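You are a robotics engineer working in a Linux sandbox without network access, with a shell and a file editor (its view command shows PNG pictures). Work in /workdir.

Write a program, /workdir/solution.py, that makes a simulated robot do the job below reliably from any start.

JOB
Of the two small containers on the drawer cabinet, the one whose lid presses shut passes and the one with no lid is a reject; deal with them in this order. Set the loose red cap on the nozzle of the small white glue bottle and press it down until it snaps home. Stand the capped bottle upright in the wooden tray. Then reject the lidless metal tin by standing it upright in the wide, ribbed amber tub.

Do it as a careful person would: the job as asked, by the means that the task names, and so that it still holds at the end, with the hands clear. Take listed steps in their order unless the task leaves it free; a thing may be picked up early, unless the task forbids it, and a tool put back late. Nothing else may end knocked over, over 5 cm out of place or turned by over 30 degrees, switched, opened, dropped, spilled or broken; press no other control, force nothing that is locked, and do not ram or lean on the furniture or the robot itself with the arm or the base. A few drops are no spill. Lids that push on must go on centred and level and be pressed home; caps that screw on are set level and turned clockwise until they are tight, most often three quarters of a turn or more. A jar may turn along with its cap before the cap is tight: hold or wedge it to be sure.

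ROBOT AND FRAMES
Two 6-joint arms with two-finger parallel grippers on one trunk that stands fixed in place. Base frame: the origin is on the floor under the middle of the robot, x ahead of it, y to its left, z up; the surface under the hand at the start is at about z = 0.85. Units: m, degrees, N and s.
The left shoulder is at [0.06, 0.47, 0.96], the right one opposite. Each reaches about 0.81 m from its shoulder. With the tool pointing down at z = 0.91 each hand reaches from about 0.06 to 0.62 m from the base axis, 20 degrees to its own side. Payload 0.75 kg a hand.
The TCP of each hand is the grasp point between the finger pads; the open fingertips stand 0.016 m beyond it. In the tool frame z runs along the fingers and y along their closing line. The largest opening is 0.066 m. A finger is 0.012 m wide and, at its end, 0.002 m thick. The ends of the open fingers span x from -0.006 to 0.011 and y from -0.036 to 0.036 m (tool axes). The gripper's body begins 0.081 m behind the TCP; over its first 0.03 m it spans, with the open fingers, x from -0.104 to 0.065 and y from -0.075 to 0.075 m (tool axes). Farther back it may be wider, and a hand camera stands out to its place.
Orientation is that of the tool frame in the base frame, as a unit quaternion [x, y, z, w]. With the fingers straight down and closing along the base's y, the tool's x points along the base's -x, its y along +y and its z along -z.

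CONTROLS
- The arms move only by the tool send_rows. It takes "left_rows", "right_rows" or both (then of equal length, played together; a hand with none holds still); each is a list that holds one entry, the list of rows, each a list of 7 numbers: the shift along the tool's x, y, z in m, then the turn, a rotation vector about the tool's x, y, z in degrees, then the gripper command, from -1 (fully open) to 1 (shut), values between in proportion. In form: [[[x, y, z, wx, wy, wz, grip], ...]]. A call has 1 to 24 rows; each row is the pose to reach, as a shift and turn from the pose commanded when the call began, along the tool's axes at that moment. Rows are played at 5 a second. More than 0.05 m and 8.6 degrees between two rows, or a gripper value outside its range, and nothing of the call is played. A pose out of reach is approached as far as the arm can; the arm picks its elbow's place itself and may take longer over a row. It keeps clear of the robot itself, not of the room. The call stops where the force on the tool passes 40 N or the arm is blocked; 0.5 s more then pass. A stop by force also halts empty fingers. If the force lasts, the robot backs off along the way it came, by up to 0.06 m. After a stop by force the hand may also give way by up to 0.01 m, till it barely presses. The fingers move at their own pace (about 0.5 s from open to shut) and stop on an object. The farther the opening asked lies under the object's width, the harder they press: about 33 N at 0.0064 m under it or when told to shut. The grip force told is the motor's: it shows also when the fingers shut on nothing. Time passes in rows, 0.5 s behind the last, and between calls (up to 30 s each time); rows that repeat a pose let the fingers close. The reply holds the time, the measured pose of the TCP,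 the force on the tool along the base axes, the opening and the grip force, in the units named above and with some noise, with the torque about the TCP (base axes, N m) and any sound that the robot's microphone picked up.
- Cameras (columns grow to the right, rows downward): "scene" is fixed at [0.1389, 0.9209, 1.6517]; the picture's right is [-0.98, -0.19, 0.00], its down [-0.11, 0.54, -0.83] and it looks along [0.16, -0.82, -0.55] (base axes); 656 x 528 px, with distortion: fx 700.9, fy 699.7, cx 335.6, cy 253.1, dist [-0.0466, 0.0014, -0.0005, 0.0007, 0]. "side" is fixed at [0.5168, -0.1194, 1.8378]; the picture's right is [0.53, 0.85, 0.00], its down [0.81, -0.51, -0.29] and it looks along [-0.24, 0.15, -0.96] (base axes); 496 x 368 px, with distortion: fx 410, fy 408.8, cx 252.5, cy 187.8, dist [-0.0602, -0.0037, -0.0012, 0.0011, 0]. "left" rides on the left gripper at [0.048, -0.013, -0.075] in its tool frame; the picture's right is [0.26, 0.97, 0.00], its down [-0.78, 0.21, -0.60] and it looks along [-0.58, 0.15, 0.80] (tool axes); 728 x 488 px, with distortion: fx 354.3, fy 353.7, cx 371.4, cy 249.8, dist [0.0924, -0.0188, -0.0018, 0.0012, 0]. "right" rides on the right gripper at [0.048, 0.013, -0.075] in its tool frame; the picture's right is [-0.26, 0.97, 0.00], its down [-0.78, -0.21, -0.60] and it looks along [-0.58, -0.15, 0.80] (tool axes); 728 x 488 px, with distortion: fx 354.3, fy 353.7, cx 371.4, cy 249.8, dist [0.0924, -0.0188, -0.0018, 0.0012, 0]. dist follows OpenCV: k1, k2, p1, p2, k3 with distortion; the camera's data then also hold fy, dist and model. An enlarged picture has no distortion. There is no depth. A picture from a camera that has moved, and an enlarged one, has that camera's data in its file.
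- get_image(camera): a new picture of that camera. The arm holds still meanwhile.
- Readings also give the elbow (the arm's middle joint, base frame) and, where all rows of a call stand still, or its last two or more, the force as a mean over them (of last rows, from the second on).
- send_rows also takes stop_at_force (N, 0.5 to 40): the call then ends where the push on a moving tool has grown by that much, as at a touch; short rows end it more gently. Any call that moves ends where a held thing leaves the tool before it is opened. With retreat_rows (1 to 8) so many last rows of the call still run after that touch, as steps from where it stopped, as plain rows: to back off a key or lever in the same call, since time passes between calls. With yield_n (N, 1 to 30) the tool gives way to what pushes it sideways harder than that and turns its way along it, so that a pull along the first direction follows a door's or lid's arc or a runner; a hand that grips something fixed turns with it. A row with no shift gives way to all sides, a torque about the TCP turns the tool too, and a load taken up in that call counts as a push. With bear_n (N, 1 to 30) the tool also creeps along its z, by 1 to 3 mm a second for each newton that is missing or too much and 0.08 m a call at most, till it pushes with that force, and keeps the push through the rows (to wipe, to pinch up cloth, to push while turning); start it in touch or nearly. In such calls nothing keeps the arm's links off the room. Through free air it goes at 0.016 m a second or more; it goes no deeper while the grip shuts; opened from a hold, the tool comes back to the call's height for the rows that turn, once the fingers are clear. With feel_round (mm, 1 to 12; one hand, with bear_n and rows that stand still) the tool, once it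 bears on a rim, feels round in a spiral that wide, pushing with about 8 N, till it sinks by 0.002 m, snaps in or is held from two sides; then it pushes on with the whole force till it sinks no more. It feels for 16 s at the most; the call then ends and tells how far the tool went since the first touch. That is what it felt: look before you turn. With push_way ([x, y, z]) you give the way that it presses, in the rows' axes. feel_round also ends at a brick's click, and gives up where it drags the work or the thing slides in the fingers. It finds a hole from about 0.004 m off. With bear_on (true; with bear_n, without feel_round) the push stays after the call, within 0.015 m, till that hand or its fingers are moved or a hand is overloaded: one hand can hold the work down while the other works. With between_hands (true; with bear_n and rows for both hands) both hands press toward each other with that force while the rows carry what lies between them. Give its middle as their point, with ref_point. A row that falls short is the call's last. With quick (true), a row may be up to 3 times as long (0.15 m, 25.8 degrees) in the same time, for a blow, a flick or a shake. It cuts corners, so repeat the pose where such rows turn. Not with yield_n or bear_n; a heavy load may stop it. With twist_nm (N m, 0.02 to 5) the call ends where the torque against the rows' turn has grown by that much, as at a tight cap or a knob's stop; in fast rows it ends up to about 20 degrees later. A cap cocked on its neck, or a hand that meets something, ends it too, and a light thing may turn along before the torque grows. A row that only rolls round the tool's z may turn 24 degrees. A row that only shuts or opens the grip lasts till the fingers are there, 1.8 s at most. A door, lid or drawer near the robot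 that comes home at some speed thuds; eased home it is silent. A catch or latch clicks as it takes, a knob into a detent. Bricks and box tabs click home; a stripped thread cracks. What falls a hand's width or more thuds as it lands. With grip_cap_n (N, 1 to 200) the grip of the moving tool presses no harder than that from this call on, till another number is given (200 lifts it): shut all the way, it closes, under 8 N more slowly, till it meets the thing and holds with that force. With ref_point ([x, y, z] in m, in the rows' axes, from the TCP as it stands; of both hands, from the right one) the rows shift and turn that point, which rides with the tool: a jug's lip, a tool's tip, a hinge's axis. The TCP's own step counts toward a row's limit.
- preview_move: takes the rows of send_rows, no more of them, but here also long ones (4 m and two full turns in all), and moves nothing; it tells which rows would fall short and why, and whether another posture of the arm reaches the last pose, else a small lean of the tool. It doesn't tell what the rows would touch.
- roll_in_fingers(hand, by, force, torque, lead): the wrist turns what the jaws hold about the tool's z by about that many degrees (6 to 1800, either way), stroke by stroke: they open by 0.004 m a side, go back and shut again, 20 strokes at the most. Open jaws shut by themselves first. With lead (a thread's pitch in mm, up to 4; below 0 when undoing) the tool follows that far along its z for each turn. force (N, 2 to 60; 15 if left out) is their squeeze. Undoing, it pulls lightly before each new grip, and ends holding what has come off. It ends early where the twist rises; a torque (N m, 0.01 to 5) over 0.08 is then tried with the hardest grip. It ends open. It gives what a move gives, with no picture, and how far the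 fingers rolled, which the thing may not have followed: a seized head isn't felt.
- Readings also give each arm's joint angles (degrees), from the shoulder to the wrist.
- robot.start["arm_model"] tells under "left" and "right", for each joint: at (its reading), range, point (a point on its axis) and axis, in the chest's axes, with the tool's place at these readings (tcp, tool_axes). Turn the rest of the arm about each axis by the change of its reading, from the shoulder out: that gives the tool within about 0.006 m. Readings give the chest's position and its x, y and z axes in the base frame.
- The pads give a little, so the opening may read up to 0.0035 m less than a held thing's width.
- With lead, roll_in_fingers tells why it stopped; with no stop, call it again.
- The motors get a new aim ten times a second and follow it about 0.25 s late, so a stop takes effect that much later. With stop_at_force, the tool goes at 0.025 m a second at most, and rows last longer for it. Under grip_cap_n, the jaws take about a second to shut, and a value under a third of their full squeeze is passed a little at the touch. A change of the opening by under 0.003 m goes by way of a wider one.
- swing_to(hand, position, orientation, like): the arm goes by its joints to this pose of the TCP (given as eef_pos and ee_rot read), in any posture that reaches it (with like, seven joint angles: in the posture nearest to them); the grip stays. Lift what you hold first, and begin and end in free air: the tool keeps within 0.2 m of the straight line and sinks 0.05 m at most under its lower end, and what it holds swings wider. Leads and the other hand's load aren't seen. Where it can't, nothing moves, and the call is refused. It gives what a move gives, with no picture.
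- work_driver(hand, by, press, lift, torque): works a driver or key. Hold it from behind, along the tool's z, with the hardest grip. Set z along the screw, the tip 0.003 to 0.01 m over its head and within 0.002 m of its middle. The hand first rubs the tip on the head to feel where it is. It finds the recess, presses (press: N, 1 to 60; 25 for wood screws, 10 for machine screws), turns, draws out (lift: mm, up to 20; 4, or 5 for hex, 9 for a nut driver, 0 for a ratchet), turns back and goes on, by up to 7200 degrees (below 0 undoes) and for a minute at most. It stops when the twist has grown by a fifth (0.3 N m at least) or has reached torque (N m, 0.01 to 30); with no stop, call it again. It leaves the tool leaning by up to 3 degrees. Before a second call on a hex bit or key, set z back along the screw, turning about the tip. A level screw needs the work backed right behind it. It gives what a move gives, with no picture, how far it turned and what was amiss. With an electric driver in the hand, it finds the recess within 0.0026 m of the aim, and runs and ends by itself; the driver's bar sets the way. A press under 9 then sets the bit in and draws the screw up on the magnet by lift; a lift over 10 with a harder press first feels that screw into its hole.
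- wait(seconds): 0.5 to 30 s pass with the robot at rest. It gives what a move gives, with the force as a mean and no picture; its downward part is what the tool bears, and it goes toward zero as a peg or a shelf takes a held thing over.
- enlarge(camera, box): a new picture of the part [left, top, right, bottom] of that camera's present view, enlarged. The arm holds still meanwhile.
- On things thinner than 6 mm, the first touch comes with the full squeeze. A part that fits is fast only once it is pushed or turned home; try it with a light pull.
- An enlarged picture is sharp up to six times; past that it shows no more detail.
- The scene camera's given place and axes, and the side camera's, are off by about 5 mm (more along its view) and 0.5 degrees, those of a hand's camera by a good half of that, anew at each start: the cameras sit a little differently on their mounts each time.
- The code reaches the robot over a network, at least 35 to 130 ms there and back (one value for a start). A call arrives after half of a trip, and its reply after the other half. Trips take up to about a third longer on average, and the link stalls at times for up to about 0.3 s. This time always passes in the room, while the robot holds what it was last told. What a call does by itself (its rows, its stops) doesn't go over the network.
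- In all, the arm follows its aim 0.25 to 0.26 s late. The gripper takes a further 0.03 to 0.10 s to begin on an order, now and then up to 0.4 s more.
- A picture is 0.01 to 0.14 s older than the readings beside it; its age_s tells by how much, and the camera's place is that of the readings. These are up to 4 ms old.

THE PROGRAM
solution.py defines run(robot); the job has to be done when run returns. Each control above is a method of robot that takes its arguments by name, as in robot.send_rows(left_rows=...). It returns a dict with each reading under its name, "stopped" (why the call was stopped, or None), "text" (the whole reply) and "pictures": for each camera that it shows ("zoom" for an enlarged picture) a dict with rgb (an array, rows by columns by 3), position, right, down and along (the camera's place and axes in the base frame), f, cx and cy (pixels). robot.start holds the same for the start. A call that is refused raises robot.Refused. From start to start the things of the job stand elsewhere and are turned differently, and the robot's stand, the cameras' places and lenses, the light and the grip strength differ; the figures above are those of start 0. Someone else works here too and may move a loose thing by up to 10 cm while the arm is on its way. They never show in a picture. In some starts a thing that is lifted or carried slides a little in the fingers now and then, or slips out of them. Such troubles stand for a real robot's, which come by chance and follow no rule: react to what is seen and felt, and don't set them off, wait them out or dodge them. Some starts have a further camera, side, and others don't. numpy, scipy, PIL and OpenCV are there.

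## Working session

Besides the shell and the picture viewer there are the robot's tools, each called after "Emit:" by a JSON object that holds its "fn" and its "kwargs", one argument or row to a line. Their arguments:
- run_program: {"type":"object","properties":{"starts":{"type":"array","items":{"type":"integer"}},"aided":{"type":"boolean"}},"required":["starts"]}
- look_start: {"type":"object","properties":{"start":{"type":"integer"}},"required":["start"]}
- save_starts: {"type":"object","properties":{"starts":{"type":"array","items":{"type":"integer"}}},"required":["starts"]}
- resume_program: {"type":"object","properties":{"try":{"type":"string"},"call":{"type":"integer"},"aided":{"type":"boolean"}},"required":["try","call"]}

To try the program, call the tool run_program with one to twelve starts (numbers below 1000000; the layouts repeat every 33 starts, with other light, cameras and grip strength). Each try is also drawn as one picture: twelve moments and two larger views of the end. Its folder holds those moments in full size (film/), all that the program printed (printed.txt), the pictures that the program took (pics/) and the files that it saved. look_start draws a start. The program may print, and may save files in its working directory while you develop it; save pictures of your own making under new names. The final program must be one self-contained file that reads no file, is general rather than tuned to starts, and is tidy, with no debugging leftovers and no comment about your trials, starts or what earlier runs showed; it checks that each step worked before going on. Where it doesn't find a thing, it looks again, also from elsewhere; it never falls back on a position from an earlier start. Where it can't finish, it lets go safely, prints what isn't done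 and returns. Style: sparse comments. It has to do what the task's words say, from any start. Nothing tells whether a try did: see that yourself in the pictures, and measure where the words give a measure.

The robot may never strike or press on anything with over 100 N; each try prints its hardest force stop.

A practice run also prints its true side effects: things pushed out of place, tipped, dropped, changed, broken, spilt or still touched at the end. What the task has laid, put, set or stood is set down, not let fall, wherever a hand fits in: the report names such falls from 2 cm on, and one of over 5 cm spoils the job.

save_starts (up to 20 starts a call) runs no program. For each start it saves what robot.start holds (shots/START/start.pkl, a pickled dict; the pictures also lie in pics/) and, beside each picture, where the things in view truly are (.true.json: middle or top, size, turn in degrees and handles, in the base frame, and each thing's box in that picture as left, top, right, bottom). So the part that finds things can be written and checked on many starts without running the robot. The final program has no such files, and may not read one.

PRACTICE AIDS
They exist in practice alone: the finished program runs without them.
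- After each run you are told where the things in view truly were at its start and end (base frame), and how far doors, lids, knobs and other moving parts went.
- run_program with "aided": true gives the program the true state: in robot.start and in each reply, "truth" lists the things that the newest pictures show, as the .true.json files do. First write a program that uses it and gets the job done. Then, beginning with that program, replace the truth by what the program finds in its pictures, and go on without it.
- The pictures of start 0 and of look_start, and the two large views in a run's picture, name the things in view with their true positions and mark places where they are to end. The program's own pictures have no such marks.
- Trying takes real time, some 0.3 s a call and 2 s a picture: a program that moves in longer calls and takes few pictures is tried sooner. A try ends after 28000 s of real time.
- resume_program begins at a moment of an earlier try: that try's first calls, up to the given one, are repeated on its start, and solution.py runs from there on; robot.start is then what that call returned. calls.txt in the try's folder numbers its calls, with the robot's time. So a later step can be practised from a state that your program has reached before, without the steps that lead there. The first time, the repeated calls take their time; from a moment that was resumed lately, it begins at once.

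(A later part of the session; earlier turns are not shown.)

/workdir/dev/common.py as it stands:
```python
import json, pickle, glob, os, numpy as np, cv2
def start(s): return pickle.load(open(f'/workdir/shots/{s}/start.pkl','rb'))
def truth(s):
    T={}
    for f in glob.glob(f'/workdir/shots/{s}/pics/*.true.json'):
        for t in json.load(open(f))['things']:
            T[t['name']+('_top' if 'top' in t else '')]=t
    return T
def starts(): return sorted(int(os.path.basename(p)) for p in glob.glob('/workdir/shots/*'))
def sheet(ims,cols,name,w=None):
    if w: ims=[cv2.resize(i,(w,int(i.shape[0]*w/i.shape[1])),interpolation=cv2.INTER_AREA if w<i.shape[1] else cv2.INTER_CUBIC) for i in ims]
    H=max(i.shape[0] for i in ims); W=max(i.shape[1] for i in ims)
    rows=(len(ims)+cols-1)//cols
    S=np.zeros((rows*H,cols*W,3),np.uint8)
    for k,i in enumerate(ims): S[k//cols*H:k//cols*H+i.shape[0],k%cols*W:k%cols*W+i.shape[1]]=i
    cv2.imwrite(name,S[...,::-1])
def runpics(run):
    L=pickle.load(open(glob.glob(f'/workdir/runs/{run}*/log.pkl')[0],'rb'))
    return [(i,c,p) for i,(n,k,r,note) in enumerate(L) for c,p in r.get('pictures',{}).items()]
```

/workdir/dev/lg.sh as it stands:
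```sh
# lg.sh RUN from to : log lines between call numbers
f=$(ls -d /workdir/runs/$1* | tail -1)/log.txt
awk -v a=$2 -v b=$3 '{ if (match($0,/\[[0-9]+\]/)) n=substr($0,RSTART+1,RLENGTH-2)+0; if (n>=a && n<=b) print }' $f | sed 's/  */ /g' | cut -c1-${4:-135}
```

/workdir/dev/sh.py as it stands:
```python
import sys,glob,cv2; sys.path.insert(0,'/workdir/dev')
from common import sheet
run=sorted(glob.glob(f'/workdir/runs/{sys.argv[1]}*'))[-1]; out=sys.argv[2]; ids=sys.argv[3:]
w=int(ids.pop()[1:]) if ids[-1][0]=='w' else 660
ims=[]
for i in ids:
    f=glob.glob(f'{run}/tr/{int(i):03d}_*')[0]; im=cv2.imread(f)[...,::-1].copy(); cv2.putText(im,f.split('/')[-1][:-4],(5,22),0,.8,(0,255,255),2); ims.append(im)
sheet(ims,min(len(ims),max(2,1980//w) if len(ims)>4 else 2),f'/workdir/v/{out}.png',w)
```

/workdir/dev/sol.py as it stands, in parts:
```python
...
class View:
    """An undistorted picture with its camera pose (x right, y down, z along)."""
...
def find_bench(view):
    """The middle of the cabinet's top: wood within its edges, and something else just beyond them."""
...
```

View /workdir/v/a.png

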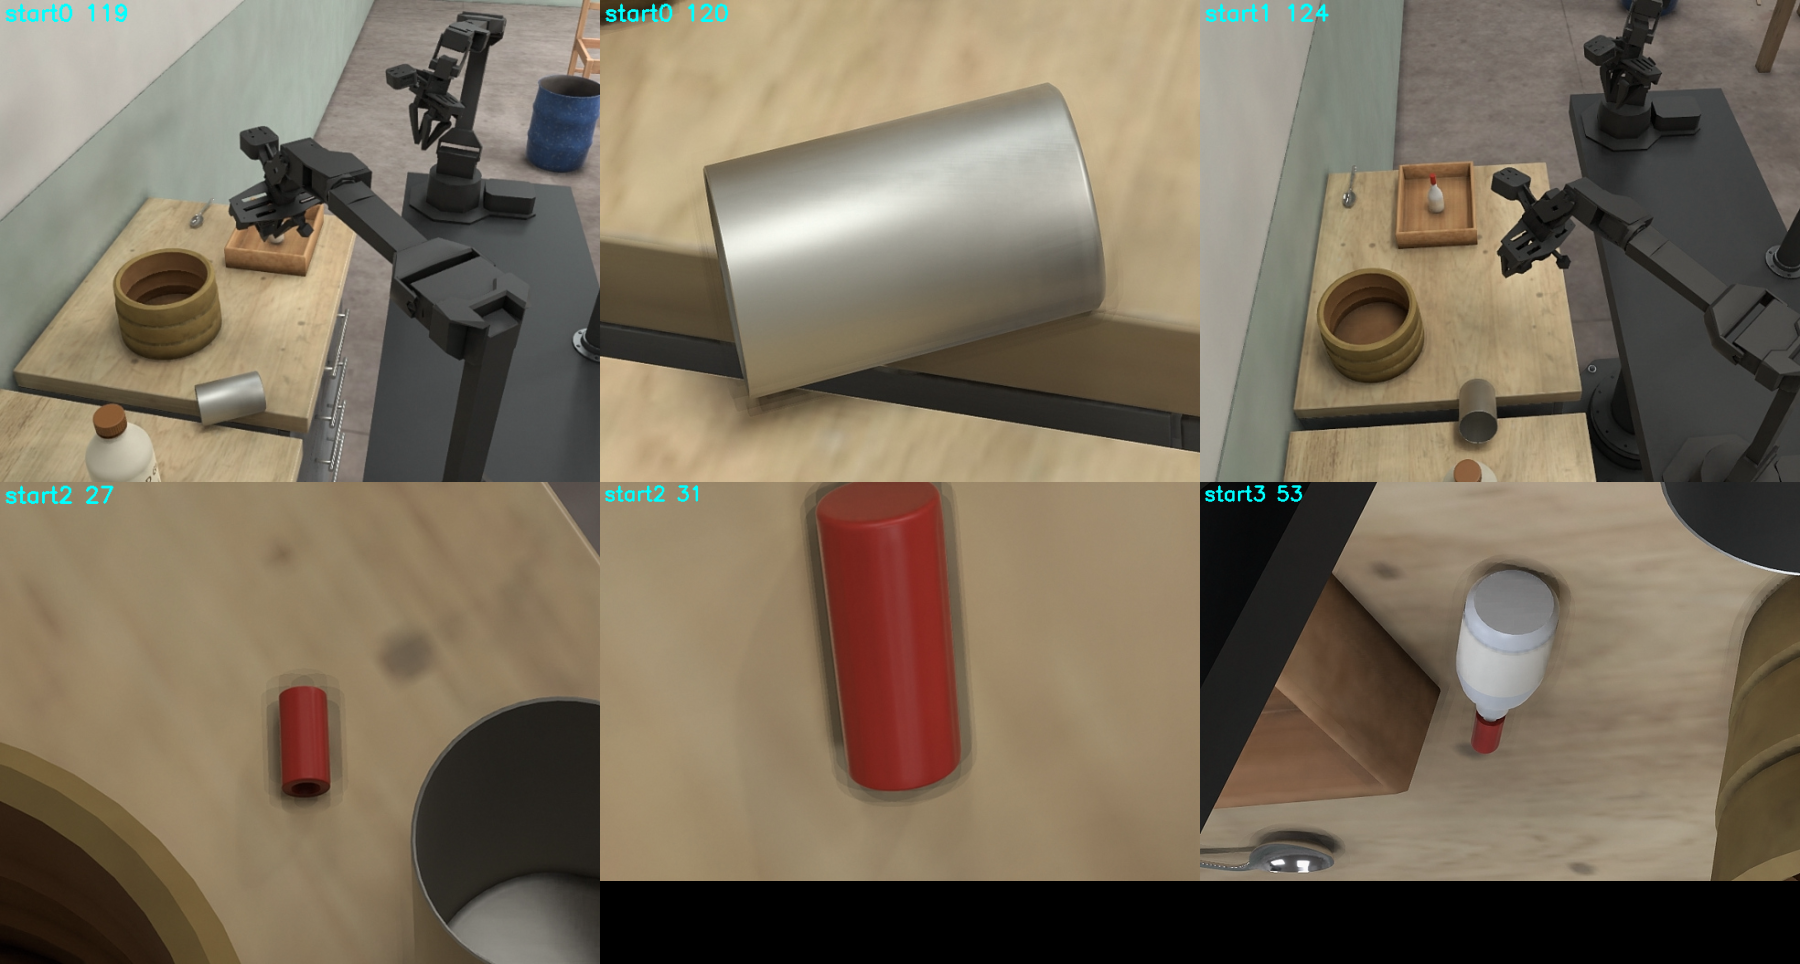

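```bash
cd /workdir && export OMP_NUM_THREADS=1; sh dev/lg.sh 024_start1 124 140 120 | head -36; python dev/sh.py 024_start1 a 125 126 129 w600; cat > dev/t_b2.py <<'E'
from viz import *
for s in range(0,23,1):
    T=truth(s); b=find_bench(View(start(s)['pictures']['scene'])); print(s,b[:2]*1e3,(b-T['nozzle cap']['centre'])[:2]*1e3,end=' |')
E
cd dev; python t_b2.py
```

```text
 [124] scene tin none
 [124] scene f701 tin s0.28 c0.36 v1.00 at [449.6 273.8 882.3] [-0.3 0.9 -0. ]
 [124] scene f701 tin s0.16 c0.40 v1.00 at [265. 253.8 900.2] [-0. -0. 1.]
 [124] scene f701 tin s0.28 c0.33 v0.75 at [ 432. -337.9 881.8] [-1. 0. 0.]
 [125] side f465 tin s0.38 c0.43 v1.00 at [468.1 250.5 899.7] [0. 0. 1.]
 [125] side f465 tin s0.51 c0.32 v0.84 at [545.6 258.3 882.9] [ 1. -0. -0.]
 [125] side f465 tin s0.25 c0.47 v1.00 at [ 270.9 -274.2 901.6] [ 0. -0. 1.]
 [125] side f465 tin s0.84 c0.65 v0.70 at [244.9 189.3 874.7] [0. 1. 0.]
 [126] side f2429 tin s0.80 c0.65 v0.71 miss [ -1.5 4. -15.9] [ 0.4 -0.4 -0.1] z0.8
[126] << locate tin True tub[-3.6 1.3 0.6] tray[-3.4 1.4 -0. ] tin[-215.3 -120.4 -3.2] bottle[-6. 3.3 1.6]
[126] choose tin 0.0021 left 45.0 [ 27.8 -7.9 152.5 96.4 31.1 23.1]
[126] >> pick tin t=88
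 [131] left f354 tin s0.73 c0.49 v0.91 miss [-5.2 1. 6.6] [ 0.5 -1.9 0.5] z1.2
 [132] left f733 tin s0.73 c0.57 v0.93 miss [-0.3 1.9 2.1] [ 0.8 -5.5 -0.1] z1.0
 [134] left f354 tin s0.78 c0.46 v0.82 miss [ 0.3 -8.9 -23.8] [1.3 1.8 0.2] z4.9
 [135] left f575 tin s0.79 c0.55 v0.82 miss [-0.2 -3.5 -3.6] [-0.2 -1.1 0. ] z1.3
 [138] left f365 tin s0.80 c0.63 v0.57 miss [-3.8 2.1 7.4] [ 0. 0. -0.1] z2.4
 [140] left f366 tin s0.63 c0.52 v0.60 miss [-0.9 1.4 -0.8] [0.3 0. 0.3] z1.6
0 [525. -40.] [210. -90.] |1 [525. -40.] [111. -90.] |2 [540. -80.] [246. -80.] |3 [530. -35.] [223. -85.] |4 [ 530. -130.] [106. -80.] |5 [530. -80.] [211. -80.] |6 [575. -10.] [ 165. -131.] |7 [535. -80.] [120. -80.] |8 [540. -95.] [214. -95.] |9 [515. -80.] [ 155. -119.] |10 [ 590. -125.] [ 180. -114.] |11 [ 545. -135.] [ 185. -157.] |12 [545. -90.] [141. -90.] |13 [535. -80.] [ 175. -119.] |14 [575. -35.] [ 165. -138.] |15 [535. -65.] [238. -65.] |16 [585. -35.] [113. -85.] |17 [545. -85.] [133. -85.] |18 [ 535. -125.] [ 95. -75.] |19 [540. -25.] [114. -75.] |20 [550. -80.] [239. -80.] |21 [ 525. -115.] [228. -65.] |22 [ 520. -180.] [116. -80.] |Traceback (most recent call last):
  File "/workdir/dev/sh.py", line 7, in <module>
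    f=glob.glob(f'{run}/tr/{int(i):03d}_*')[0]; im=cv2.imread(f)[...,::-1].copy(); cv2.putText(im,f.split('/')[-1][:-4],(5,22),0,.8,(0,255,255),2); ims.append(im)
      ~~~~~~~~~~~~~~~~~~~~~~~~~~~~~~~~~~~~~^^^
IndexError: list index out of range
```

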